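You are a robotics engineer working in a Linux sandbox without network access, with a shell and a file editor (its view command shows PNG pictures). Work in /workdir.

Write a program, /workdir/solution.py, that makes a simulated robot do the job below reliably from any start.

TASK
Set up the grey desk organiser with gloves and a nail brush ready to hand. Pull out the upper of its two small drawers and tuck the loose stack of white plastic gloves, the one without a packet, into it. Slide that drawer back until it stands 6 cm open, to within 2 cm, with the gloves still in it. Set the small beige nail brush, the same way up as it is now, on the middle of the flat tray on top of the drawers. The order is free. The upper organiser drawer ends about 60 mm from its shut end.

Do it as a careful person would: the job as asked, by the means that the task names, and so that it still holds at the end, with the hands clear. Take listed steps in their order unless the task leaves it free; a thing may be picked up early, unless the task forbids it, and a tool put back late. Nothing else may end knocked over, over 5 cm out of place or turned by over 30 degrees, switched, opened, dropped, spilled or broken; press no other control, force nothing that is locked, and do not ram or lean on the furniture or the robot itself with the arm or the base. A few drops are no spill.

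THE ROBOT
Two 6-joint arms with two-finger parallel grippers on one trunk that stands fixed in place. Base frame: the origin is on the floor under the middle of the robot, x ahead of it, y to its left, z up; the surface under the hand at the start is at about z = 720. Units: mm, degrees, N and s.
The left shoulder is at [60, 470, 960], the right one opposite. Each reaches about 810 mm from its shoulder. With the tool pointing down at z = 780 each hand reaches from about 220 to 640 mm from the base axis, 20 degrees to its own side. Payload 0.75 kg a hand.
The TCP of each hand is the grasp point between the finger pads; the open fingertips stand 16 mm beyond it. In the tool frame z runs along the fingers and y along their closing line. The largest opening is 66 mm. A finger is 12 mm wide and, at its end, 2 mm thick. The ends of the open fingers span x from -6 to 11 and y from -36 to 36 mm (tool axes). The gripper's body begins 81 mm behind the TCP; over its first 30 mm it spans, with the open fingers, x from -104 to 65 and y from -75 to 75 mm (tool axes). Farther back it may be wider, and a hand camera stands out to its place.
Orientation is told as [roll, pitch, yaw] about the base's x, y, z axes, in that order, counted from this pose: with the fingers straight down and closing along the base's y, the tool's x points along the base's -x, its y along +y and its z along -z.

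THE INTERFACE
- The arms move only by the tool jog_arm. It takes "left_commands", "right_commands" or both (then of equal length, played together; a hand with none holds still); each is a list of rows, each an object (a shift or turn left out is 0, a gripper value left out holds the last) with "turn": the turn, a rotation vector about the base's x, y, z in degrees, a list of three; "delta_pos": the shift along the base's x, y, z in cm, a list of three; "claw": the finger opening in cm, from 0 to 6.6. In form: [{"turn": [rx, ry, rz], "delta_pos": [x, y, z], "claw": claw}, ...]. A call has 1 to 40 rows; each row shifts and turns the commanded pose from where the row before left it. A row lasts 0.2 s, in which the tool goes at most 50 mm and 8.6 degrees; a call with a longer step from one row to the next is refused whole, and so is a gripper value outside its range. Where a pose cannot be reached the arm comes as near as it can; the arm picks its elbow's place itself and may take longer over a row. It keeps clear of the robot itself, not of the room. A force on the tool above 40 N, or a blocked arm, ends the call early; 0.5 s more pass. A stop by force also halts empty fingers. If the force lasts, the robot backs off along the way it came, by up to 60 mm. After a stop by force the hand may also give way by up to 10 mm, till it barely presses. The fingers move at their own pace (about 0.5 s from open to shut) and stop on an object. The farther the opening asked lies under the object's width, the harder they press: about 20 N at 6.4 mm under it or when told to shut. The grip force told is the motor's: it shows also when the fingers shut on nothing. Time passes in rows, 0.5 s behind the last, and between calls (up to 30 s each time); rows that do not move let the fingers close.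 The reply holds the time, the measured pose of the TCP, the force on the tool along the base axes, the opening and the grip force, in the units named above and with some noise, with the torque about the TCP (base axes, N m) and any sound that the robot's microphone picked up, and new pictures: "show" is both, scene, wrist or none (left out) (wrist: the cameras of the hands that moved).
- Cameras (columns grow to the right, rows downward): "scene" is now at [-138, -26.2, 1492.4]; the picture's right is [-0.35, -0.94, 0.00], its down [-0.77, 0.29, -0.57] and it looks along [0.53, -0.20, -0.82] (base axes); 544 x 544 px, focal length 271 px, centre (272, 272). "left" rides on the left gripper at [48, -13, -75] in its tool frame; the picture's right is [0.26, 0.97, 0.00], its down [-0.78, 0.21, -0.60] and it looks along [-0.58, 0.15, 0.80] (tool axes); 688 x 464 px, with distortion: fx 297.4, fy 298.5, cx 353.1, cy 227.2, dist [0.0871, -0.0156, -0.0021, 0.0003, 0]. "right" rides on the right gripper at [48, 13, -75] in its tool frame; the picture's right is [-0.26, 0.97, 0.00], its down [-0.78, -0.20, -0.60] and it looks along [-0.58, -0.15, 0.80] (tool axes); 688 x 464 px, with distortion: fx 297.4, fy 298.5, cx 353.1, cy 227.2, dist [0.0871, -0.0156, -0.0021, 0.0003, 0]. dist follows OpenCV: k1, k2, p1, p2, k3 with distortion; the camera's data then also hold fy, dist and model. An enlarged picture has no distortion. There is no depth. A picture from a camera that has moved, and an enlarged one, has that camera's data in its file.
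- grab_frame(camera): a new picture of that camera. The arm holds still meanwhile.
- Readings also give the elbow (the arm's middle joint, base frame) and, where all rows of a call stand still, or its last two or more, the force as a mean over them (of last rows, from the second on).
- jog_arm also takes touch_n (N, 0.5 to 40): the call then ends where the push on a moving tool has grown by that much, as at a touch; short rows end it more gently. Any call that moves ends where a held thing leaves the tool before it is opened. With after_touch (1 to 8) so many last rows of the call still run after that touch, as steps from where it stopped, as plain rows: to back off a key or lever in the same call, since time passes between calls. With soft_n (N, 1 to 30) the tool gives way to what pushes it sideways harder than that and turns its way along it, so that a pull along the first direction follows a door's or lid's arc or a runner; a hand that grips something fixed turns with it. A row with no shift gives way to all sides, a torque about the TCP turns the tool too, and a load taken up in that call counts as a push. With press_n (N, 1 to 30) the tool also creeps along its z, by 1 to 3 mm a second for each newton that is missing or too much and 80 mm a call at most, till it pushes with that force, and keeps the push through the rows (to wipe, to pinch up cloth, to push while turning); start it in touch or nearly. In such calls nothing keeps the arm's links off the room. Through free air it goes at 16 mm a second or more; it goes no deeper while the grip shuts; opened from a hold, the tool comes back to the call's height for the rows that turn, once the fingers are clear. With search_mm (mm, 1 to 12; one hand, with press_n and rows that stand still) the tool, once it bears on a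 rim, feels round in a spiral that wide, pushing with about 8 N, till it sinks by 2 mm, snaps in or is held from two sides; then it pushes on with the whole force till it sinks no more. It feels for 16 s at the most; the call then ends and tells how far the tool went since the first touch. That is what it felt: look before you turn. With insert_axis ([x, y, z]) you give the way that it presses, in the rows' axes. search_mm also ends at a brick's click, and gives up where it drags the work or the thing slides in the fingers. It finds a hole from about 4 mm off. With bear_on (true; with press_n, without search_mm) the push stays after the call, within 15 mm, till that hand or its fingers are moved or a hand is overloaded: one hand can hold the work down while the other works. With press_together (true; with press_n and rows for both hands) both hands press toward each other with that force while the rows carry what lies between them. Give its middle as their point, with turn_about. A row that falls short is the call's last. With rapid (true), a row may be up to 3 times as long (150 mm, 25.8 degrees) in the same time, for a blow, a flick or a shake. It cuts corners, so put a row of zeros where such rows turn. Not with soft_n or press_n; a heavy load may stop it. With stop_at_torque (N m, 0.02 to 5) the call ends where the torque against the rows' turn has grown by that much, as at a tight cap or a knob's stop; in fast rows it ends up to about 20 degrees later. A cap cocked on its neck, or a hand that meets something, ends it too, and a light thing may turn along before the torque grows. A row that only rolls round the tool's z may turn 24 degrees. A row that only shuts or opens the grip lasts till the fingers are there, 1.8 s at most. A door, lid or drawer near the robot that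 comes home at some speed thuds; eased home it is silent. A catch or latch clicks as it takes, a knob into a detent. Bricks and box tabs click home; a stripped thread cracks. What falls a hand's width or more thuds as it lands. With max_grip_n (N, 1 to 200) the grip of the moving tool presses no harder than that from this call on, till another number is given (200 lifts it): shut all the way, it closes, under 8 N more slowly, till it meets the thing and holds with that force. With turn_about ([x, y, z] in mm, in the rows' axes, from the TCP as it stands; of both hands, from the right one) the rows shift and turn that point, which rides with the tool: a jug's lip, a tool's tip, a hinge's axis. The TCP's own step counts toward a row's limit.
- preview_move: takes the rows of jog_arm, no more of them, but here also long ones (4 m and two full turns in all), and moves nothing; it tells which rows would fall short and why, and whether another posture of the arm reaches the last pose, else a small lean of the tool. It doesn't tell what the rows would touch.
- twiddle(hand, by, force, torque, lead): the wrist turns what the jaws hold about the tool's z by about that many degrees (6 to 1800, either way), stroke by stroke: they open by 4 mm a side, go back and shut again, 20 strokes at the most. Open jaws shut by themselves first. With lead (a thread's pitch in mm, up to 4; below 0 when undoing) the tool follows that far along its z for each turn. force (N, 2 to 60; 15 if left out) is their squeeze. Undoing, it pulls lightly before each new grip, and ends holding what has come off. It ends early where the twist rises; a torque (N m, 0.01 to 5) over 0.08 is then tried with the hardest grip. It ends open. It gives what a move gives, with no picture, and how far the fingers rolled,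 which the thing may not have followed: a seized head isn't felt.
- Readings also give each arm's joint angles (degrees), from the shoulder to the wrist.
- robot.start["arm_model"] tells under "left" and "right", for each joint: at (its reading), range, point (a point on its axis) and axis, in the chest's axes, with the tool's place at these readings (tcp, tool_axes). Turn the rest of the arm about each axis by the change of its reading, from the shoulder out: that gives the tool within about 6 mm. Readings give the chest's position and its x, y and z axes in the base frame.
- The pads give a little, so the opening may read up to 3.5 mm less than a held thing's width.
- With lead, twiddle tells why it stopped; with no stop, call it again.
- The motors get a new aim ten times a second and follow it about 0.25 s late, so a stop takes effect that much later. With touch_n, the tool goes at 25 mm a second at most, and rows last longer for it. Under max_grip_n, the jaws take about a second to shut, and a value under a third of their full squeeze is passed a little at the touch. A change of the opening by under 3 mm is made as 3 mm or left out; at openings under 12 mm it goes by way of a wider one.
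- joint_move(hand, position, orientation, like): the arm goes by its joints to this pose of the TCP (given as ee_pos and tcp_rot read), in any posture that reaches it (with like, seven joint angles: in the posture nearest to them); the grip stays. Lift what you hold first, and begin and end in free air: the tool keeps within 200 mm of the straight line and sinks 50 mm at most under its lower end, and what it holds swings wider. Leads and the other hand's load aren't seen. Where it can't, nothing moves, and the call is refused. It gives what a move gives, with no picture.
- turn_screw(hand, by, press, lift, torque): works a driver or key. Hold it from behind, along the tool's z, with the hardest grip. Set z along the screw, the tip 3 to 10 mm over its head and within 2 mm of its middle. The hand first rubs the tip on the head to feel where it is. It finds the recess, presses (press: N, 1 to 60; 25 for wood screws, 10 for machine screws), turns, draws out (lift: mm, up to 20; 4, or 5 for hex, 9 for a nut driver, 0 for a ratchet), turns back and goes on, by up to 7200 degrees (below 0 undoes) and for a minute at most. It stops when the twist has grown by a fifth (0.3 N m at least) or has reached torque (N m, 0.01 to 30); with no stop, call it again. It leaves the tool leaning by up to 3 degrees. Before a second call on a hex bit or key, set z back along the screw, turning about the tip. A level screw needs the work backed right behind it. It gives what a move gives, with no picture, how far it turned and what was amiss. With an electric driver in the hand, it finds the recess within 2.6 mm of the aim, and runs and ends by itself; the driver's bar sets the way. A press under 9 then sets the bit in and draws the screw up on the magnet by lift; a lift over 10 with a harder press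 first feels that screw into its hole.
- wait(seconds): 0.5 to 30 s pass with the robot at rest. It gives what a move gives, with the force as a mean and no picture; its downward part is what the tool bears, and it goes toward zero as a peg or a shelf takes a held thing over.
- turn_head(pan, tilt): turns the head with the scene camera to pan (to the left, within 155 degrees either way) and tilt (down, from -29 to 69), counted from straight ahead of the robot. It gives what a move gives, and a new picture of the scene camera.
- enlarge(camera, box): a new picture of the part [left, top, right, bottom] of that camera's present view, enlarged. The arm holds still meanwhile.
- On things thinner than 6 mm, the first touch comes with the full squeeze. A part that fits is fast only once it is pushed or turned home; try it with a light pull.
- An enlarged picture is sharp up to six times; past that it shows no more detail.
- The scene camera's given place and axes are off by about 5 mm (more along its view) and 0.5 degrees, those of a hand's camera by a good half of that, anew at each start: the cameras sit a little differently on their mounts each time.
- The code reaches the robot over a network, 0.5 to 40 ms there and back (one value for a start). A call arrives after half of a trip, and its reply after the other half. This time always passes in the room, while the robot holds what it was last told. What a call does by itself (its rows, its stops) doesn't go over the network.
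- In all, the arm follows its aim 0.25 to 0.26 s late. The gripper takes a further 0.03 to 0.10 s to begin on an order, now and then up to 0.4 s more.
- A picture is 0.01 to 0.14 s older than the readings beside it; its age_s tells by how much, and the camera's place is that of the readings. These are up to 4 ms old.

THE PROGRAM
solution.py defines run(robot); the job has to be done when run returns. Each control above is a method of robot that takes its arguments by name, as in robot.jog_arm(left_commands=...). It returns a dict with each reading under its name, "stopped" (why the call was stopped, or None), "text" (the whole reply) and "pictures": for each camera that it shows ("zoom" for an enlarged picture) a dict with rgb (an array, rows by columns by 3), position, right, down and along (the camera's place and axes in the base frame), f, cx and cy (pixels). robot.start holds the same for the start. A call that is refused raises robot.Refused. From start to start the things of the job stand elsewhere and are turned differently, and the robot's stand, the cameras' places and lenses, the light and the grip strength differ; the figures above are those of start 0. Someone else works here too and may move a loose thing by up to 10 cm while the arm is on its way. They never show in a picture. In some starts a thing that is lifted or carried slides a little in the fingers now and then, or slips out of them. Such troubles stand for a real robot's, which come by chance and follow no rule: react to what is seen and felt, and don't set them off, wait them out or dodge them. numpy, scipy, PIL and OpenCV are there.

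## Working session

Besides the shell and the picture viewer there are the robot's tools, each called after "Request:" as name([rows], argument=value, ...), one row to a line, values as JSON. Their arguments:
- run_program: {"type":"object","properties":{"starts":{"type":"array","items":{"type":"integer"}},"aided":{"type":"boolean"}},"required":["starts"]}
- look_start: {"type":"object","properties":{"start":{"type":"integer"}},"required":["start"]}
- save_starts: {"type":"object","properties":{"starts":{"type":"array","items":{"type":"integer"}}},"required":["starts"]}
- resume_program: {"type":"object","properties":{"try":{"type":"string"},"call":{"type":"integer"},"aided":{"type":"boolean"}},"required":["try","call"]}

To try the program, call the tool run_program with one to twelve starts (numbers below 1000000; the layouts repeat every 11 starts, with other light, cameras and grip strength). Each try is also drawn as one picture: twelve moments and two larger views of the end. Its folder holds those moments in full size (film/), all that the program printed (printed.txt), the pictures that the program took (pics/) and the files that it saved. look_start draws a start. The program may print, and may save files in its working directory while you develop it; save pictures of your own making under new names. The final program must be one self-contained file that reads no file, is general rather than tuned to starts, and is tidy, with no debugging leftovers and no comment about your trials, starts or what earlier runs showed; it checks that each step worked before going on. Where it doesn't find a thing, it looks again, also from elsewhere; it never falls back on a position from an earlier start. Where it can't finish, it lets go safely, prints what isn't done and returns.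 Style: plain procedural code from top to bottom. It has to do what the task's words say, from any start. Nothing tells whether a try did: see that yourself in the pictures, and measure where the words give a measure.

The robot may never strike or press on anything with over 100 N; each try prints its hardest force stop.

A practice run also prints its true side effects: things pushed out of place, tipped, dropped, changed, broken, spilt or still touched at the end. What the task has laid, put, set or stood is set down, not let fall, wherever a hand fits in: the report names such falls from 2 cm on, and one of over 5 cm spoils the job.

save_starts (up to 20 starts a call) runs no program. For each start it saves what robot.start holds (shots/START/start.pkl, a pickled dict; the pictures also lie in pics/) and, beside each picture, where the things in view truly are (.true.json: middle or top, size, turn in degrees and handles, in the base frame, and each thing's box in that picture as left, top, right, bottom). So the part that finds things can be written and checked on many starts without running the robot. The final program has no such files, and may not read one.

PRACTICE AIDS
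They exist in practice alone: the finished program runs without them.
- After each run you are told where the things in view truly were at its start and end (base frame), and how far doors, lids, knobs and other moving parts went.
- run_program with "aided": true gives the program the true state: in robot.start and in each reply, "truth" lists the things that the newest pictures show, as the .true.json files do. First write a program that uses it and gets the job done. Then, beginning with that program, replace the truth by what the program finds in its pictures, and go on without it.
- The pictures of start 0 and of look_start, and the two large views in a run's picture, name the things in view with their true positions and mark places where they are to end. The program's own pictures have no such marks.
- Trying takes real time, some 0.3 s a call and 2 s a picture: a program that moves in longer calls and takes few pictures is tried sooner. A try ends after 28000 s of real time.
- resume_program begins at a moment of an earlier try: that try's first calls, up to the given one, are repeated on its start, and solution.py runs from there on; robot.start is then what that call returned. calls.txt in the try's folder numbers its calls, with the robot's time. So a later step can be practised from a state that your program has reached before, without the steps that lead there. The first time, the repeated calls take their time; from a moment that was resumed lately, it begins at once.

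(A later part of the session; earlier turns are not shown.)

```bash
cd /workdir; cat src/c_find.py src/d_plan.py
```

```text
def new_box(x, y, yaw):
    return dict(origin=np.array([x, y, TABLE]), axes=rot_z(yaw))


def camera_in(box, view):
    return box["axes"].T @ view["R"], box["axes"].T @ (view["C"] - box["origin"])


def placement_scores(view, edges, placements, sigma):
    """How well the organiser's edges match at each of these placements (x, y, yaw) on the table."""
    points, directions, contrast = edges
    turns = from_vector(placements[:, 2:] * UP)
    R = turns.transpose(0, 2, 1) @ view["R"]
    C = (view["C"] - np.c_[placements[:, :2], np.full(len(turns), TABLE)])[:, None] @ turns
    return edge_score(view, sigma, project(view["K"], R, C, points), edge_normals(view["K"], R, C, points, directions), contrast[None])


def organiser_guesses(view, opening):
    """The likeliest placements of the organiser in an overview, its drawers facing more or less toward the camera."""
    model, found = organiser_model(opening), []
    grid = np.stack(np.meshgrid(np.arange(260., 760., 13), np.arange(-760., 760., 13)), -1).reshape(-1, 2)
    ahead = bearing((grid - view["C"][:2]).T)
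    sample = on_level(view, view["K"][:2, 2], TABLE)
    for turn in np.arange(-81., 82., 6):
        box = new_box(*sample[:2], bearing(sample - view["C"]) + turn)
        points, directions, contrast = visible_edges(view, *camera_in(box, view), model, 6)
        strong = np.abs(contrast) > .5
        placements = np.c_[grid, ahead + turn]
        found.append(np.c_[placements, placement_scores(view, (points[strong], directions[strong], contrast[strong]), placements, 2.)])
    found = np.vstack(found)
    guesses = []
    for guess in found[np.argsort(-found[:, 3])[:3000], :3]:
        if len(guesses) < 5 and all(np.linalg.norm((guess - other) / [45, 45, 20]) > 1 for other in guesses):
            guesses.append(guess)
    return [new_box(*guess) for guess in guesses]


def on_drawer(points):
    return (points[:, 0] < 3) & (np.abs(points[:, 1]) < 50) & (points[:, 2] > 55) & (points[:, 2] < 103)


def settle_organiser(view, box, opening):
    """Shift and turn the organiser on the table till it fits an enlarged view. Returns it with its score."""
    model, random = organiser_model(opening), np.random.default_rng(0)
    best = np.array([[*box["origin"][:2], bearing(box["axes"][:, 0])]])
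    for sigma, spread in ((6., 14.), (6., 7.), (4., 4.), (2.5, 2.), (2., 1.), (1.5, .5)):
        edges = visible_edges(view, *camera_in(new_box(*best[0]), view), model, 10)
        edges = [part[~on_drawer(edges[0])] for part in edges]
        if len(edges[0]) < 30:
            return box, 0.
        tried = np.vstack([best, best[random.integers(len(best), size=500)] + random.normal(size=(500, 3)) * spread * [1, 1, .4]])
        scores = placement_scores(view, edges, tried, sigma)
        best = tried[np.argsort(-scores)[:12]]
    return new_box(*best[0]), scores.max()


def drawer_opening(view, R, C):
    """How far the upper drawer stands open, seen from the camera R, C in the organiser's frame: by light and shade, then by edges."""
    region = np.zeros(view["grey"].shape, np.uint8)
    fill_in_front(region, dict(view, R=R, C=C), np.array([(u, v, w) for u in (-155, 10) for v in (-60, 60) for w in (0, 113)]))
    pixels = np.argwhere((region > 0) & ~view["hidden"])[:, ::-1].astype(float)
    if len(pixels) < 300:
        raise Setback("the drawer is not in view")
    pixels = pixels[np.random.default_rng(0).choice(len(pixels), 2500)]
    D, seen = unit(rays(view["K"], R, pixels)), np.sqrt(look_up(cv2.GaussianBlur(view["grey"], (0, 0), 1), pixels))

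    def shading(opening):
        return np.corrcoef(np.nan_to_num(shade(organiser_model(opening), C, D)), seen)[0, 1]

    def edges(opening, sigma):
        points, directions, contrast = visible_edges(view, R, C, organiser_model(opening), 6)
        front = on_drawer(points) & (points[:, 0] < 4 - opening)
        if front.sum() < 5:
            return 0.
        points, directions, contrast = points[front], directions[front], contrast[front]
        return edge_score(view, sigma, project(view["K"], R, C, points), edge_normals(view["K"], R, C, points, directions), contrast)

    rough = max(np.arange(0., 148., 3), key=lambda opening: shading(opening) + edges(opening, 2.) / 3)
    return max(np.arange(max(rough - 4, 0), rough + 4.1), key=lambda opening: edges(opening, 1.3))


def organiser_mask(view, box, opening, margin):
    mask = np.zeros(view["grey"].shape, np.uint8)
    for us, vs, ws in (((0, 184), (-231, 55), (0, 113)), ((-opening - LIP_DEPTH, 0), (-48.5, 48.5), (50, 102))):
        grown = [(low - margin, high + margin) for low, high in (us, vs, ws)]
        corners = np.array([at(box, u, v, w) for u in grown[0] for v in grown[1] for w in grown[2]])
        fill_in_front(mask, view, corners)
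    return mask > 0


def fill_in_front(mask, view, corners):
    """Fill the outline of the part of a convex body that lies in front of the camera."""
    t = np.linspace(0, 1, 25)[:, None, None, None]
    points = (corners[:, None] * t + corners[None] * (1 - t)).reshape(-1, 3)
    points = points[(points - view["C"]) @ view["R"][:, 2] > 20]
    if len(points) > 2:
        fill_hull(mask, pixels_of(view, points))


def plate_mask(view):
    """Where the robot's mounting plate hides the table."""
    mask = np.zeros(view["grey"].shape, np.uint8)
    fill_in_front(mask, view, np.array([(x, y, z) for x in (-200, PLATE_EDGE + 15) for y in (-700, 700) for z in (PLATE_TOP - 15, PLATE_TOP + 5)]))
    return mask > 0


# ---------------------------------------------------------------- the brush and the gloves

BRUSH_SIZE, BRUSH_WOOD = np.array([95., 36., 34.]), 19.


def tints(view):
    """Per pixel: how much redder than green and than blue it is, against the picture's general cast."""
    logs = np.log(cv2.GaussianBlur(view["rgb"].astype(np.float32), (0, 0), .8) + 8)
    lit = ~view["hidden"] & (view["grey"] > 25)
    pairs = np.stack([logs[..., 0] - logs[..., 1], logs[..., 0] - logs[..., 2]])
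    plain = lit & (pairs[1] < .35)
    return pairs - (np.median(pairs[:, plain], axis=1)[:, None, None] if plain.any() else 0)


def wood_patches(view):
    """Masks of the patches that have the colour of the brush's wood."""
    over_green, over_blue = tints(view)
    count, labels, stats, _ = cv2.connectedComponentsWithStats(((over_green > .15) & (over_blue > .38) & ~view["hidden"]).astype(np.uint8))
    return [labels == k for k in sorted(range(1, count), key=lambda k: -stats[k, 4])[:6] if stats[k, 4] >= 15]


def brush_outline():
    """Points round the brush's wooden back, from the middle of its bristles' ends."""
    angles, points = np.radians(np.arange(0, 91, 22.5)), []
    for inset, z in ((3.5, 0), (1, -1.2), (0, -4), (0, 3 - BRUSH_WOOD), (2, -BRUSH_WOOD)):
        quarter = BRUSH_SIZE[:2] / 2 - 10 + (10 - inset) * np.c_[np.cos(angles), np.sin(angles)]
        points += [np.c_[quarter * signs, np.full(len(angles), BRUSH_SIZE[2] + z)] for signs in ((1, 1), (1, -1), (-1, 1), (-1, -1))]
    return np.vstack(points)


def fit_brush(view, wood, pose_of, starts, scale):
    """Fit the brush's outline to a wood mask. pose_of(x) gives the brush's place and axes. Returns x and the overlap."""
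    border = cv2.dilate(view["hidden"].astype(np.uint8), np.ones((5, 5), np.uint8)) > 0
    border[:2] = border[-2:] = border[:, :2] = border[:, -2:] = True
    rim = np.argwhere(wood & (cv2.erode(wood.astype(np.uint8), cv2.getStructuringElement(cv2.MORPH_CROSS, (3, 3))) == 0) & ~border)[:, ::-1]
    if len(rim) < 8:
        return starts[0], 0.
    rim, outline, angles = rim[::max(1, len(rim) // 200)], brush_outline(), np.radians(np.arange(0, 360, 3))
    normals = np.array([np.cos(angles), np.sin(angles)])

    def silhouette(x):
        place, axes = pose_of(x)
        return pixels_of(view, place + outline @ axes.T)

    def residual(x, start):
        return np.r_[(rim @ normals - (silhouette(x) @ normals).max(0)).max(1) + .5, (x - start) / scale]

    results = []
    for start in starts:
        x = least_squares(residual, start, args=(start,), loss="soft_l1", max_nfev=40).x
        drawn = np.zeros(wood.shape, np.uint8)
        fill_hull(drawn, np.round(silhouette(x)))
        drawn = (drawn > 0) & ~view["hidden"]
        results.append((x, (drawn & wood).sum() / max((drawn | wood).sum(), 1)))
    return max(results, key=lambda result: result[1])


def see_brush(view, level):
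    """The brush standing on its bristles on this level: its place, yaw and how well it fits; None if not in view."""
    best = None
    for wood in wood_patches(view):
        spots = on_level(view, np.argwhere(wood)[:, ::-1], level + BRUSH_SIZE[2] - 5)[:, :2]
        middle, size, angle = cv2.minAreaRect(spots.astype(np.float32))
        if not (25 < max(size) < 260 and min(size) > 12):
            continue
        starts = [np.array([*middle, angle + turn]) for turn in (0, 90)]
        x, overlap = fit_brush(view, wood, lambda x: (np.array([x[0], x[1], level]), rot_z(x[2])), starts, np.array([40., 40., 60.]))
        if overlap > .5 and (best is None or overlap > best["overlap"]):
            best = dict(place=np.array([x[0], x[1], level]), yaw=x[2], overlap=overlap)
    return best


def table_grey(view, usable):
    """How bright the bare, dark table is in this view."""
    rows, columns = np.nonzero(usable[::4, ::4])
    spots = on_level(view, 4 * np.c_[columns, rows], TABLE)
    near = (spots[:, 0] > 100) & (spots[:, 0] < 600) & (np.abs(spots[:, 1]) < 650)
    return np.percentile(view["grey"][4 * rows[near], 4 * columns[near]], 30) if near.sum() > 50 else np.inf


def toward_fold(view, usable, middle):
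    """The bearing from the glove's fingertips to its fold, by the slits between its fingers; None if they don't show."""
    steps = np.arange(-100., 101.)
    grid = np.stack([*np.meshgrid(steps, steps), np.full((len(steps),) * 2, 2.)], -1)
    pixels = pixels_of(view, middle + grid)
    inside = cv2.erode((look_up(usable.astype(np.float32), pixels) > .99).astype(np.uint8), np.ones((11, 11), np.uint8)) > 0
    top = cv2.GaussianBlur(np.log(look_up(view["grey"], pixels) + 8), (0, 0), 1)
    slits = np.maximum(cv2.morphologyEx(top, cv2.MORPH_BLACKHAT, np.ones((9, 9), np.uint8)) - .04, 0)
    slope = (cv2.Sobel(slits, cv2.CV_32F, 1, 0) + 1j * cv2.Sobel(slits, cv2.CV_32F, 0, 1))[inside]
    across = (slope * slope).sum()
    if inside.sum() < 1500 or abs(across) <= .35 * (np.abs(slope) ** 2).sum():
        return None
    along = rot_z(np.angle(across, deg=True) / 2 + 90)[:, 0]
    spots = grid[inside] @ along
    return bearing(along * np.sign(spots.mean() - np.average(spots, weights=slits[inside])))


def see_gloves(view, covered):
    """The plain white sheet on the table, outside the mask covered; None if not in view. The packet is larger and printed."""
    usable = ~view["hidden"] & ~covered
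    grey, table = cv2.GaussianBlur(view["grey"], (0, 0), .8), table_grey(view, usable)
    over_green, over_blue = tints(view)
    white = usable & (grey > 1.75 * table + 10) & (over_blue < .2)
    count, labels, stats, _ = cv2.connectedComponentsWithStats(white.astype(np.uint8))
    bare, sheets = (usable & (grey < 1.75 * table + 10)).astype(np.float32), []
    for k in np.flatnonzero(stats[1:, 4] >= 30) + 1:
        contour = max(cv2.findContours((labels == k).astype(np.uint8), cv2.RETR_EXTERNAL, cv2.CHAIN_APPROX_NONE)[0], key=len)[:, 0]
        outline = cv2.convexHull(on_level(view, contour, TABLE + 3)[:, :2].astype(np.float32))[:, 0]
        moments, (_, size, angle) = cv2.moments(outline), cv2.minAreaRect(outline)
        if not (2000 < moments["m00"] < 36000 and max(size) < 290 and min(size) > 35):
            continue
        middle = np.array([moments["m10"] / moments["m00"], moments["m01"] / moments["m00"], TABLE + 3])
        inside = np.zeros(grey.shape, np.uint8)
        fill_hull(inside, contour)
        inside = (inside > 0) & usable
        blueness = (over_green - over_blue)[inside]
        plain = np.mean(blueness > np.percentile(blueness, 30) + .09) < .03
        edged = look_up(bare, contour + 6 * unit(contour - contour.mean(0) + 1e-6)).mean()
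        on_table = 80 < middle[0] < 720 and abs(middle[1]) < 640 and edged > .5
        if plain and on_table and white[inside].mean() > .6 and np.median(grey[labels == k]) > 2.6 * table:
            sheets.append(dict(place=middle, outline=outline, area=moments["m00"], yaw=angle + 90 * (size[1] > size[0]),
                               fold=toward_fold(view, inside, middle), unfolded=max(size) > 185, edged=edged,
                               threshold=1.75 * table + 10, filled=white[inside].mean()))
    return max(sheets, key=lambda sheet: sheet["area"], default=None)


# ---------------------------------------------------------------- planning the arms' ways

LOWEST = np.array([-171., -100., 42., -171., -101., -171.])
HIGHEST = np.array([171., 66., 154., 171., 122., 171.])
PARK = np.array([0., -50., 100., 0., 100., -90.])

# The hand as balls: the place in the tool frame, the radius, and the berth that the robot gives its own body with it.
PALM_BALLS = np.array([(0, 0, -200, 38, 0), (0, 0, -165, 36, 3), (0, 0, -125, 36, 3), (46, 0, -80, 22, 6), (-58, 0, -118, 26, 17), (-82, 0, -118, 26, 17)]
                      + [(x, y, -93, 16, 14) for x in (-14, 14) for y in (-61, -30, 0, 30, 61)], float)
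FINGER_BALLS = np.array([(6, 10, -60, 20, 20), (4, 8, -35, 14, 22), (3, 5, -10, 10, 16), (4.6, 1, 10, 5, 15)], float)
BODY = [np.zeros((3, 3)), np.array([np.eye(3)] * 3),      # the mounting plate and the arms' feet, as blocks
        np.array([(-300., -600, PLATE_TOP - 25), (-100, 403, 800), (-100, -537, 800)]),
        np.array([(PLATE_EDGE, 600., PLATE_TOP + 18), (127, 537, 960), (127, -403, 960)])]


def obstacles(world):
    """The room as blocks: each one's origin, axes, lowest corner and highest corner."""
    base, side = (np.zeros(3), np.eye(3)), PLATE_HALF
    blocks = [(*base, (-2e3, -2e3, 0), (2e3, 2e3, TABLE))]
    if world["box"]:
        frame = world["box"]["origin"], world["box"]["axes"]
        side = max(side, *(abs(at(world["box"], u, v, 0)[1]) for u in (0, 184) for v in (-231, 55)))
        blocks += [(*frame, (0, -231, 0), (184, 55, 113)), (*frame, (-world["opening"] - LIP_DEPTH, -49, 50), (0, 49, 102)),
                   (*frame, (222, -2e3, 0), (2e3, 2e3, 2e3)), (*frame, (0, -2e3, 0), (222, -260, 200))]
    if world["brush"]:
        blocks.append((world["brush"]["place"], rot_z(world["brush"]["yaw"]), BRUSH_SIZE * [-.5, -.5, 0], BRUSH_SIZE * [.5, .5, 1]))
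    for front, beyond in ((2e3, side), (PLATE_EDGE, PLATE_HALF)):      # unseen walls may stand beside the robot
        blocks += [(*base, (-2e3, beyond + 35, 0), (front, 2e3, 2e3)), (*base, (-2e3, -2e3, 0), (front, -beyond - 35, 2e3))]
    return [np.array(column, float) for column in zip(*blocks)]


def arm_balls(hand, q, width):
    """The arm as balls, those of the fingers' ends last."""
    elbow, wrist, R, _ = arm_links(hand, q)
    finger = FINGER_BALLS + [0, width / 2, 0, 0, 0]
    tool = np.vstack([PALM_BALLS, np.hstack([finger, finger * [1, -1, 1, 1, 1]]).reshape(-1, 5)])
    links = [(*(elbow + t * (wrist - elbow)), 42 - 10 * t, 14) for t in (0, .3, .6, .8)]
    return np.vstack([links, np.c_[wrist + (tool[:, :3] + WRIST_TO_TCP * UP) @ R.T, tool[:, 3:]]])


def gap(balls, origins, axes, low, high):
    beyond = np.abs((balls[None, :, :3] - origins[:, None]) @ axes - (low + high)[:, None] / 2) - (high - low)[:, None] / 2
    return (np.linalg.norm(np.maximum(beyond, 0), axis=2) + np.minimum(beyond.max(2), 0) - balls[:, 3]).min()


def clearance(arm, q, room, width, touching=False, load=0.):
    """The arm's least distance from the room and the robot's body. The ends of touching fingers don't count."""
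    balls, as_read = arm_balls(arm["hand"], q + arm["offsets"], width), arm_balls(arm["hand"], q, width)
    balls[:, :3] += arm["shift"]
    as_read[:, 3] += as_read[:, 4]
    from_body = min(gap(balls, *BODY), gap(as_read, *BODY))
    balls = balls[:-4] if touching else balls
    if load:
        balls = np.vstack([balls, [*(true_pose(arm, q)[0] - (load - 50) * UP), 50, 0]])
    return min(from_body, gap(balls, *room))


def strain(q):
    """0 for an easy posture; it grows toward a straight elbow, a straight wrist and the joints' ends."""
    margins = np.minimum(q - LOWEST, HIGHEST - q)
    if margins.min() < 0 or abs(q[4]) < 12:
        return np.inf
    return (max(0, 70 - q[2]) / 14) ** 2 + (max(0, 30 - abs(q[4])) / 10) ** 2 + ((np.maximum(0, 12 - margins) / 10) ** 2).sum()


def plan(arm, room, poses, width):
    """The cost of working through poses (place, axes, touching) in one posture, and the joint angles at the first."""
    best = np.inf, None
    for first in inverse(arm["hand"], poses[0][0] - arm["shift"], poses[0][1]):
        way = [first - arm["offsets"]]
        for p, R, _ in poses[1:]:
            way.append(joints_for(arm, p, R, way[-1]))
            if way[-1] is None or way[-1][4] * first[4] < 0 or np.abs(way[-1] - way[-2]).max() > 75:
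                break
        else:
            cost = max(strain(q) for q in way) + 2.5 * sum(np.abs(way[0] - q).max() < 12 for q in arm["failed"])
            if cost < best[0]:
                least = min(clearance(arm, q, room, width, pose[2]) for q, pose in zip(way, poses))
                cost += (max(0, 30 - least) / 12) ** 2 if least > 7 else np.inf
                best = min(best, (cost, way[0]), key=lambda choice: choice[0])
    return best


def cheapest(choices, what):
    """The choice of least cost; each is a tuple that begins with its cost."""
    best = min(choices, key=lambda choice: choice[0], default=(np.inf,))
    if np.isinf(best[0]):
        raise Setback("no arm can " + what)
    return best


def between(a, b, step):
    count = int(max(1, np.ceil(np.abs(b - a).max() / step)))
    return [a + (b - a) * t / count for t in range(1, count + 1)]


def route(arm, world, goal):
    """The shortest of some ways by the joints to the joint angles goal that keeps well clear."""
    room, start = obstacles(world), arm["q"]

    def lifted(q, angle):
        return np.maximum(q - [0, angle, 0, 0, 0, 0], LOWEST)

    def room_along(way):
        points = [q for a, b in zip([start] + way, way) for q in between(a, b, 5)]
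        return min(clearance(arm, q, room, arm["width"], load=arm["load"]) for q in points)

    wanted = min(35., *(clearance(arm, q, room, arm["width"], load=arm["load"]) - 2 for q in (start, goal)))
    ways = [[goal]]
    for angle in (10, 25):
        ways += [[lifted(goal, angle), goal], [lifted(start, angle), goal], [lifted(start, angle), lifted(goal, angle), goal]]
    for fold in (np.array([-5., 85.]), PARK[1:3]):
        over_start, over_goal = (np.r_[q[0], fold, q[3:]] for q in (start, goal))
        ways += [[over_goal, goal], [over_start, goal], [over_start, over_goal, goal], [lifted(start, 10), over_goal, goal]]
    for way in ways:
        if room_along(way) >= wanted:
            return way
    way = max(ways, key=room_along)
    if room_along(way) < min(wanted, 10):
        raise Setback("the %s arm has no free way" % arm["hand"])
    return way


def travel(arm, world, goal):
    """Take the arm through free air to the joint angles goal."""
    arm["goal"] = goal
    for corner in route(arm, world, goal):
        for q in between(arm["q"], corner, 70):
            if abs(q[4]) > 8 and np.abs(q - arm["q"]).max() > 2:
                try:
                    swing(arm, q)
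                except arm["robot"].Refused:
                    debug("swing refused", arm["q"], q)
                    follow(arm, between(arm["q"], q, 3))
                if np.abs(q - arm["q"]).max() > 10:
                    raise Setback("the %s arm did not get there" % arm["hand"])


def leave(arm, world):
    """Let go and draw the hand back from its work. What it still carries goes back to where it was taken."""
    way_back, arm["way_back"] = arm["way_back"], None
    if way_back and not arm["way_out"] and arm["width"] > 1:
        above, opening, p, R = way_back
        arm["way_out"] = (opening, *true_pose(arm, above))
        travel(arm, world, above)
        glide(arm, p, R, 6)
    way_out, arm["way_out"], arm["load"] = arm["way_out"], None, 0.
    if way_out:
        grip(arm, way_out[0])
        glide(arm, *way_out[1:], 10)


def lift(arm, p, R, height, opening, load):
    """Lift what the hand has taken at the pose p, R; it hangs load mm below."""
    arm.update(way_out=None, way_back=(joints_for(arm, p + height * UP, R, arm["q"]), opening, p, R), load=load)
    glide(arm, p + height * UP, R, 10)


def looking_at(arm, target, R, distance):
    """The pose, with the tool axes R, from which the hand's camera sees the target just over the fingertips."""
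    axes = arm["lens_axes"]
    return target - R @ (arm["lens"] + distance * unit(axes[:, 2] - .27 * axes[:, 1])), R, False


def view_postures(arm, world, target, facing, distances):
    """Easy postures, with their cost, from which the hand's camera looks down at the target, toward the bearing facing."""
    room, found = obstacles(world), []
    for lean in (0, 20, 40, 60):
        for heading in np.arange(0, 360, 30) if lean else [0]:
            for roll in np.arange(0, 360, 45):
                R = tool_axes(heading, lean, roll)
                gaze = unit(target - looking_at(arm, target, R, 1e4)[0])
                if -.94 < gaze[2] < -.45 and abs(wrap(bearing(gaze) - facing)) < 65:
                    for distance in distances:
                        cost, q = plan(arm, room, [looking_at(arm, target, R, distance)], OPEN)
                        if cost < 2 and clearance(arm, q, room, OPEN) > 40:
                            found.append((cost + (distance - distances[0]) / 100, q))
                            break
    return found
```

```bash
cd /workdir; cat src/e_look.py src/f_brush.py
```

```text
# ---------------------------------------------------------------- looking round

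PANS = (0, -40, 40)
SIGHTINGS = 5
ORGANISER_MIDDLE = (40, -70, 50)


def overview(robot, pan):
    view = make_view(robot.turn_head(pan=pan, tilt=50)["pictures"]["scene"])
    view.update(hidden=plate_mask(view), pan=pan)
    return view


def zoom(robot, scene, point, half):
    """An enlarged part of the scene camera's view, half mm to each side of a point."""
    size = np.array(scene["grey"].shape[::-1])
    half = min(half * scene["K"][0, 0] / ((point - scene["C"]) @ scene["R"][:, 2]), size.min() / 2 - 2)
    middle = np.clip(pixels_of(scene, point), half + 1, size - half - 1)
    view = make_view(robot.enlarge(camera="scene", box=[int(c) for c in (*(middle - half), *(middle + half))])["pictures"]["zoom"])
    view["hidden"] = plate_mask(view)
    return view


def without_brush(view):
    """The view with the brush marked as hiding what lies behind it."""
    wood = np.any([view["hidden"] & False] + wood_patches(view), axis=0)
    return dict(view, hidden=view["hidden"] | (cv2.dilate(wood.astype(np.uint8), np.ones((7, 7), np.uint8)) > 0))


def organiser_near(robot, world, scene, guess):
    """Take the organiser's place and opening into the world, if it stands near the guess."""
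    close = zoom(robot, scene, at(guess, *ORGANISER_MIDDLE), 270)
    clear = without_brush(close)
    box, score = settle_organiser(clear, guess, world["opening"])
    if score < .35:
        return False
    opening = drawer_opening(clear, *camera_in(box, close))
    if abs(opening - world["opening"]) > 15:
        box, score = settle_organiser(clear, box, opening)
        opening = drawer_opening(clear, *camera_in(box, close))
    if score < .5:
        return False
    world.update(box=box, opening=opening, scene=scene, close=close)
    return True


def find_organiser(robot, world):
    for pan in sorted(PANS, key=lambda pan: pan != world["scene"]["pan"]):
        scene = overview(robot, pan)
        if world["box"] and organiser_near(robot, world, scene, world["box"]):
            return
        if any(organiser_near(robot, world, scene, guess) for guess in organiser_guesses(scene, world["opening"])):
            return
    raise Setback("the organiser is not in sight")


def in_box(box, point):
    return box["axes"].T @ (point - box["origin"])


def brush_in(view, world):
    """The brush, on the organiser's tray or on the table."""
    brush = see_brush(view, TABLE + TRAY_MIDDLE[2])
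    if brush and (np.abs(in_box(world["box"], brush["place"]) - TRAY_MIDDLE)[:2] < [92, 55]).all():
        return brush
    return see_brush(view, TABLE)


def brush_from_head(robot, world, scene):
    for wood in wood_patches(scene)[:3]:
        spot = on_level(scene, np.argwhere(wood).mean(0)[::-1], TABLE + 30)
        brush = brush_in(zoom(robot, scene, spot, 130), world) if np.linalg.norm(spot[:2]) < 1000 else None
        if brush:
            return brush


def gloves_in(view, world, margin=15):
    return see_gloves(view, plate_mask(view) | organiser_mask(view, world["box"], world["opening"], margin))


def gloves_from_head(robot, world, scene):
    gloves = gloves_in(scene, world)
    return gloves and gloves_in(zoom(robot, scene, gloves["place"], 190), world)


def search(robot, arms, world, from_head, from_hand):
    """Look for a thing that the head didn't see: to the sides, then with the hands along the mounting plate."""
    try:
        for pan in PANS:
            found = from_head(robot, world, overview(robot, pan)) if pan != world["scene"]["pan"] else None
            if found:
                return found
    finally:
        world["scene"] = overview(robot, world["scene"]["pan"])
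    for hand, y in (("right", -430), ("right", -150), ("left", 150), ("left", 430)):
        arm = arms[hand]
        learn_arm(arms, arm, world)
        postures = view_postures(arm, world, np.array([PLATE_EDGE + 40, y, TABLE]), 180, (280, 340))
        if postures:
            travel(arm, world, min(postures, key=lambda choice: choice[0] + abs(wrap(bearing(gaze_of(arm, choice[1])) - 180)) / 20)[1])
            found = from_hand(hand_view(arm), world)
            if found and abs(found["place"][1] - y) < 200 and abs(found["place"][1]) < PLATE_HALF:
                return found


def gaze_of(arm, q):
    return true_pose(arm, q)[1] @ arm["lens_axes"][:, 2]


def bare_spots(world, radius, but=None):
    """Places on the table with nothing on it within the radius, but for the thing with this outline."""
    scene = world["scene"]
    taken = (scene["grey"] > 1.75 * table_grey(scene, ~scene["hidden"]) + 10).astype(np.uint8)
    if but is not None:
        own = np.zeros_like(taken)
        fill_hull(own, pixels_of(scene, np.c_[but, np.full(len(but), TABLE)]))
        taken[cv2.dilate(own, np.ones((9, 9), np.uint8)) > 0] = 0
    angles = np.radians(np.arange(0, 360, 10))
    disc = np.vstack([r * np.c_[np.cos(angles), np.sin(angles), 0 * angles] for r in np.linspace(0, radius, 10)])
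    spots = [np.array([x, y, TABLE]) for x in range(300, 480, 30) for y in range(-500, 501, 40)]
    return [spot for spot in spots if not look_up(taken, pixels_of(scene, spot + disc)).any()]


def gloves_at_drawer(world):
    """Compare the organiser with its picture from when the drawer was empty.

    Returns whether the drawer holds something, and the place (u, v) of a part that hangs out of it, or None."""
    view, box, opening, empty = world["close"], world["box"], world["opening"], world["empty"]
    R, C = camera_in(box, view)
    grid = np.stack(np.meshgrid(np.arange(-opening - 90, 110, 2.), np.arange(-130, 130, 2.)), -1)
    at_rim = np.dstack([grid, np.full(grid.shape[:2], DRAWER_RIM)]).reshape(-1, 3)
    D = unit(at_rim - C)
    distance = cast(organiser_model(opening), C, D)[0]
    points = C + D * np.where(np.isinf(distance), -C[2] / D[:, 2], distance)[:, None]
    moved = (points[:, 0] < -.1) & (points[:, 2] > 55)
    points[moved, 0] += opening - empty["opening"]
    then, pixels = empty["view"], pixels_of(empty["view"], empty["box"]["origin"] + points @ empty["box"]["axes"].T)
    before, now = cv2.GaussianBlur(then["grey"], (0, 0), 1), look_up(cv2.GaussianBlur(view["grey"], (0, 0), 1), project(view["K"], R, C, at_rim))
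    brightest, darkest = (look_up(spread(before, np.ones((5, 5), np.uint8)), pixels) for spread in (cv2.dilate, cv2.erode))
    beyond = np.maximum(np.maximum(at_rim[:, 0], -opening - at_rim[:, 0]), np.abs(at_rim[:, 1]) - DRAWER_HALF)
    brighter, darker = (now > 1.1 * brightest + 6) & (darkest > 0), now < .9 * darkest - 3
    out = cv2.morphologyEx((brighter & (beyond > 3)).reshape(grid.shape[:2]).astype(np.uint8), cv2.MORPH_OPEN, np.ones((3, 3), np.uint8))
    count, labels, stats, _ = cv2.connectedComponentsWithStats(out)
    near = [k for k in range(1, count) if stats[k, 4] > 25 and beyond[labels.ravel() == k].min() < 25]
    stray = grid[labels == max(near, key=lambda k: stats[k, 4])].mean(0) if near else None
    share = (brighter | darker)[beyond < -3].mean() if opening > 20 else 1.
    debug("at drawer", share, stats[1:, 4], stray)
    debug_picture(np.hstack([now.reshape(grid.shape[:2]), brightest.reshape(grid.shape[:2]), 255 * out]))
    return share > .12, stray


def park(arm, world):
    if np.abs(arm["q"] - PARK).max() > 4:
        travel(arm, world, PARK)


def prepared(arms, world, choose):
    """The plan (cost, arm, ...) that choose() makes once its arm is calibrated."""
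    while True:
        choice = choose()
        known = bool(choice[1]["sightings"])
        learn_arm(arms, choice[1], world)
        if known:
            return choice


def learn_arm(arms, arm, world):
    """Make this arm ready to work: the other one parked, and its readings calibrated on views of the organiser."""
    for other in arms.values():
        if other is not arm:
            park(other, world)
    if arm["sightings"]:
        return
    box, tried = world["box"], []
    postures = view_postures(arm, world, at(box, 40, -50, 70), bearing(box["axes"][:, 0]), (280, 360, 440, 520))
    grip(arm, OPEN)
    try:
        while postures and len(tried) < 10:
            postures.sort(key=lambda choice: choice[0] + np.abs(choice[1] - arm["q"]).max() / 100
                          - 4 * min([1] + [np.linalg.norm(np.clip(choice[1] - q, -45, 45)) / 75 for q in tried]))
            tried.append(postures.pop(0)[1])
            travel(arm, world, tried[-1])
            view = hand_view(arm)
            fit = fit_organiser(without_brush(view), box, world["opening"], *((5., 18.) if len(arm["sightings"]) > 1 else (8., 25.)))
            debug_fit(view, fit, world, box)
            if fit["score"] > .55:
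                arm["sightings"].append((view, fit, box))
                misfits = calibrate(arm)
                debug("calibrated", arm["hand"], misfits, arm["offsets"], arm["shift"], arm["lens"] - nominal_lens_place(arm["hand"]))
                if len(misfits) >= SIGHTINGS:
                    if misfits.max() < 4:
                        return
                    del arm["sightings"][misfits.argmax()]
        raise Setback("the %s hand's views of the organiser don't agree" % arm["hand"])
    except Exception:
        forget_calibration(arm)
        raise


def organiser_from_hand(arm, world):
    """The organiser as it lies from this hand, right here."""
    view = without_brush(hand_view(arm))
    fit = fit_organiser(view, world["box"], world["opening"], 2.5, 8.)
    debug_fit(view, fit, world, world["box"])
    if fit["score"] < .45:
        raise Setback("the organiser is not where it was")
    axes = view["R"] @ fit["R"].T
    return dict(origin=view["C"] - axes @ fit["C"], axes=axes)


def hidden_by_arms(view, arms):
    mask = np.zeros(view["grey"].shape, np.uint8)
    for arm in arms.values():
        balls = arm_balls(arm["hand"], arm["q"] + arm["offsets"], arm["width"])[:, :4] + [*arm["shift"], 18]
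        upper_arm = [(*(balls[0, :3] + t * (SHOULDER[arm["hand"]] - balls[0, :3])), 60) for t in (.25, .5, .75)]
        load = [(*(true_pose(arm)[0] - 40 * UP), 80)] if arm["load"] else []
        for *centre, radius in (*balls, *upper_arm, *load):
            depth = (centre - view["C"]) @ view["R"][:, 2]
            if depth > 100:
                cv2.circle(mask, pixels_of(view, centre).astype(int).tolist(), int(radius * view["K"][0, 0] / depth), 1, -1)
    return mask > 0


def check_organiser(arms, arm, world):
    """Make sure, past the arm, that the organiser's edges are still where the last survey saw them."""
    box, then = world["box"], world["close"]
    now = without_brush(zoom(arm["robot"], world["scene"], at(box, *ORGANISER_MIDDLE), 270))
    now["hidden"] |= hidden_by_arms(now, arms)
    edges = visible_edges(now, *camera_in(box, now), organiser_model(world["opening"]), 8)
    placement = np.array([[*box["origin"][:2], bearing(box["axes"][:, 0])]])
    for axis in (0, 1):
        these = [part[np.abs(edges[1][:, axis]) > .9] for part in edges]
        if len(these[0]) > 15:
            share = placement_scores(now, these, placement, 2.)[0] / max(placement_scores(then, these, placement, 2.)[0], .1)
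            debug("organiser share", len(these[0]), share)
            if share < .6:
                raise Setback("the organiser has been moved")


# ---------------------------------------------------------------- moving the brush

PAD = np.array([4., 0., 0.])      # the middle of the finger pads, in the tool frame
AJAR = 56.


def work_room(world):
    return obstacles(dict(world, brush=None))


def raised(pose, height):
    return pose[0] + height * UP, pose[1], False


def brush_grasps():
    """Ways to hold the brush across its width: a cost, the place held and the tool's axes, in the brush's frame."""
    for lean in (0, 12, 24, 36, 48):
        for heading in (0, 180):
            for roll in (0, 180) if lean else (0,):
                for short in (0, 22):
                    yield (lean / 45) ** 2 + short / 22, rot_z(heading) @ [-short, 0, 25], tool_axes(heading, lean, roll)


def hand_on_brush(brush, grasp, skew=0.):
    """The tool's pose for a grasp. Fingers that come skewed turn the brush square to them as they shut."""
    R = rot_z(brush["yaw"] + skew) @ grasp[2]
    return brush["place"] + rot_z(brush["yaw"]) @ grasp[1] - R @ PAD, R, True


def plan_pick(arm, room, brush, grasp):
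    """The cost, the joint angles for a first look, and the skew."""
    best = np.inf, None, 0
    for skew in (0, -15, 15):
        if best[0] > abs(skew) / 10:
            hold = hand_on_brush(brush, grasp, skew)
            cost, q = plan(arm, room, [looking_at(arm, brush["place"] + 30 * UP, hold[1], 190), raised(hold, 50), hold, raised(hold, 75)], AJAR)
            best = min(best, (cost + abs(skew) / 10, q, skew), key=lambda choice: choice[0])
    return best


def plan_put(arm, room, target, grasp):
    hold = hand_on_brush(target, grasp)
    return plan(arm, room, [raised(hold, 60), hold], AJAR)


def carries(arms, room, brush, targets):
    """Every way for one arm to carry the brush to one of the targets: (cost, arm, grasp, target)."""
    for arm in arms.values():
        for grasp in brush_grasps():
            cost = grasp[0] + plan_pick(arm, room, brush, grasp)[0]
            if np.isfinite(cost):
                for target in targets:
                    yield cost + target["cost"] + plan_put(arm, room, target, grasp)[0], arm, grasp, target


def plan_brush(arms, world):
    """The next carry: to the tray, or else to a spot on the table from which the tray can be reached."""
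    room, box = work_room(world), world["box"]
    tray = [dict(place=at(box, *TRAY_MIDDLE), yaw=bearing(box["axes"][:, 0]) + flip + turn, cost=(turn / 25) ** 2)
            for turn in (0, -12, 12, -24, 24, -36, 36) for flip in (0, 180)]
    direct = min(carries(arms, room, world["brush"], tray), key=lambda choice: choice[0], default=(np.inf,))
    if direct[0] < 7:
        return direct
    puts = [(grasp[0] + min(target["cost"] + plan_put(arm, room, target, grasp)[0] for target in tray), arm, grasp)
            for arm in arms.values() for grasp in brush_grasps()]
    puts, relays = [put for put in puts if put[0] < 7], []
    for spot in sorted(bare_spots(world, 95), key=lambda spot: np.linalg.norm(spot - [340, 0, TABLE]))[:16]:
        for yaw in range(0, 180, 30):
            relay = dict(place=spot, yaw=yaw)
            cost = min([np.inf] + [cost + plan_pick(arm, room, relay, grasp)[0] for cost, arm, grasp in puts])
            relays += [dict(relay, yaw=yaw + flip, cost=cost + 4) for flip in (0, 180) if np.isfinite(cost)]
    return cheapest([direct, *carries(arms, room, world["brush"], relays)], "carry the brush to the tray")


def brush_from_hand(arm, expected):
    """A closer look at the brush, which should be about where it was."""
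    brush = see_brush(hand_view(arm), expected["place"][2])
    debug("brush from hand", brush, expected)
    if not brush or np.linalg.norm(brush["place"] - expected["place"]) > 25 or abs(wrap(brush["yaw"] - expected["yaw"], 180)) > 15:
        raise Setback("the brush is not where it was")
    return dict(brush, yaw=expected["yaw"] + wrap(brush["yaw"] - expected["yaw"], 180))


def brush_in_hand(arm, grasp):
    """The held brush's place and axes in the tool frame; it may have slid or tipped between the fingers."""
    view = hand_view(arm)
    if not 28 < arm["width"] < 42:
        raise Setback("the brush is not in the hand")
    view.update(R=arm["lens_axes"], C=arm["lens"])

    def pose_of(x):
        axes = rot_y(x[2]) @ grasp[2].T
        return PAD + [x[0], x[3], x[1]] - axes @ grasp[1], axes

    woods, starts = wood_patches(view), [np.array([0., 0., tip, 0.]) for tip in (0, -25, 25)]
    x, overlap = fit_brush(view, np.any(woods, axis=0), pose_of, starts, np.array([6., 4., 6., 1.])) if woods else (None, 0.)
    debug("in hand", x, overlap)
    return pose_of(x if overlap > .7 else starts[0])


def hand_over_target(target, held, R):
    """The tool's place, with the axes R, at which the held brush just stands on the target."""
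    place, axes = R @ held[0], R @ held[1]
    corners = np.array([(x, y, 0) for x in (-40, 40) for y in (-13, 13)]) @ axes.T
    return target["place"] - place - corners[:, 2].min() * UP


def set_brush_down(arms, arm, world, grasp, target):
    cost, q = cheapest([plan_put(arm, work_room(world), target, grasp)], "set the brush down")
    travel(arm, world, q)
    check_organiser(arms, arm, world)
    R = hand_on_brush(target, grasp)[1]
    p = hand_over_target(target, brush_in_hand(arm, grasp), R)
    reach(arm, p + 14 * UP, R, 12, within=2.5)
    arm["way_out"] = (AJAR, p + 60 * UP, R)
    glide(arm, p - 2 * UP, R, 3)
    debug_truth(arm, "down")
    leave(arm, world)


def move_brush(robot, arms, world):
    world["brush"] = world["brush"] or search(robot, arms, world, brush_from_head, brush_in)
    if not world["brush"]:
        raise Setback("the brush is not in sight")
    cost, arm, grasp, target = prepared(arms, world, lambda: plan_brush(arms, world))
    debug("brush plan", cost, arm["hand"], grasp[1], grasp[2][:, 2], target)
    grip(arm, OPEN)
    _, q, skew = cheapest([plan_pick(arm, work_room(world), world["brush"], grasp)], "pick up the brush")
    travel(arm, world, q)
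    brush = brush_from_hand(arm, world["brush"])
    reach(arm, *raised(hand_on_brush(brush, grasp, skew), 50)[:2], within=3)
    brush = brush_from_hand(arm, brush)
    p, R, _ = hand_on_brush(brush, grasp, skew)
    grip(arm, AJAR)
    arm["way_out"] = (AJAR, p + 60 * UP, R)
    reach(arm, p, R, 8, within=2, tries=2)
    grip(arm, 0)
    debug_truth(arm, "gripped")
    if not 28 < arm["width"] < 42:
        raise Setback("the fingers missed the brush")
    world["brush"] = None
    lift(arm, p, R, 75, AJAR, 50.)
    set_brush_down(arms, arm, world, grasp, target)
```

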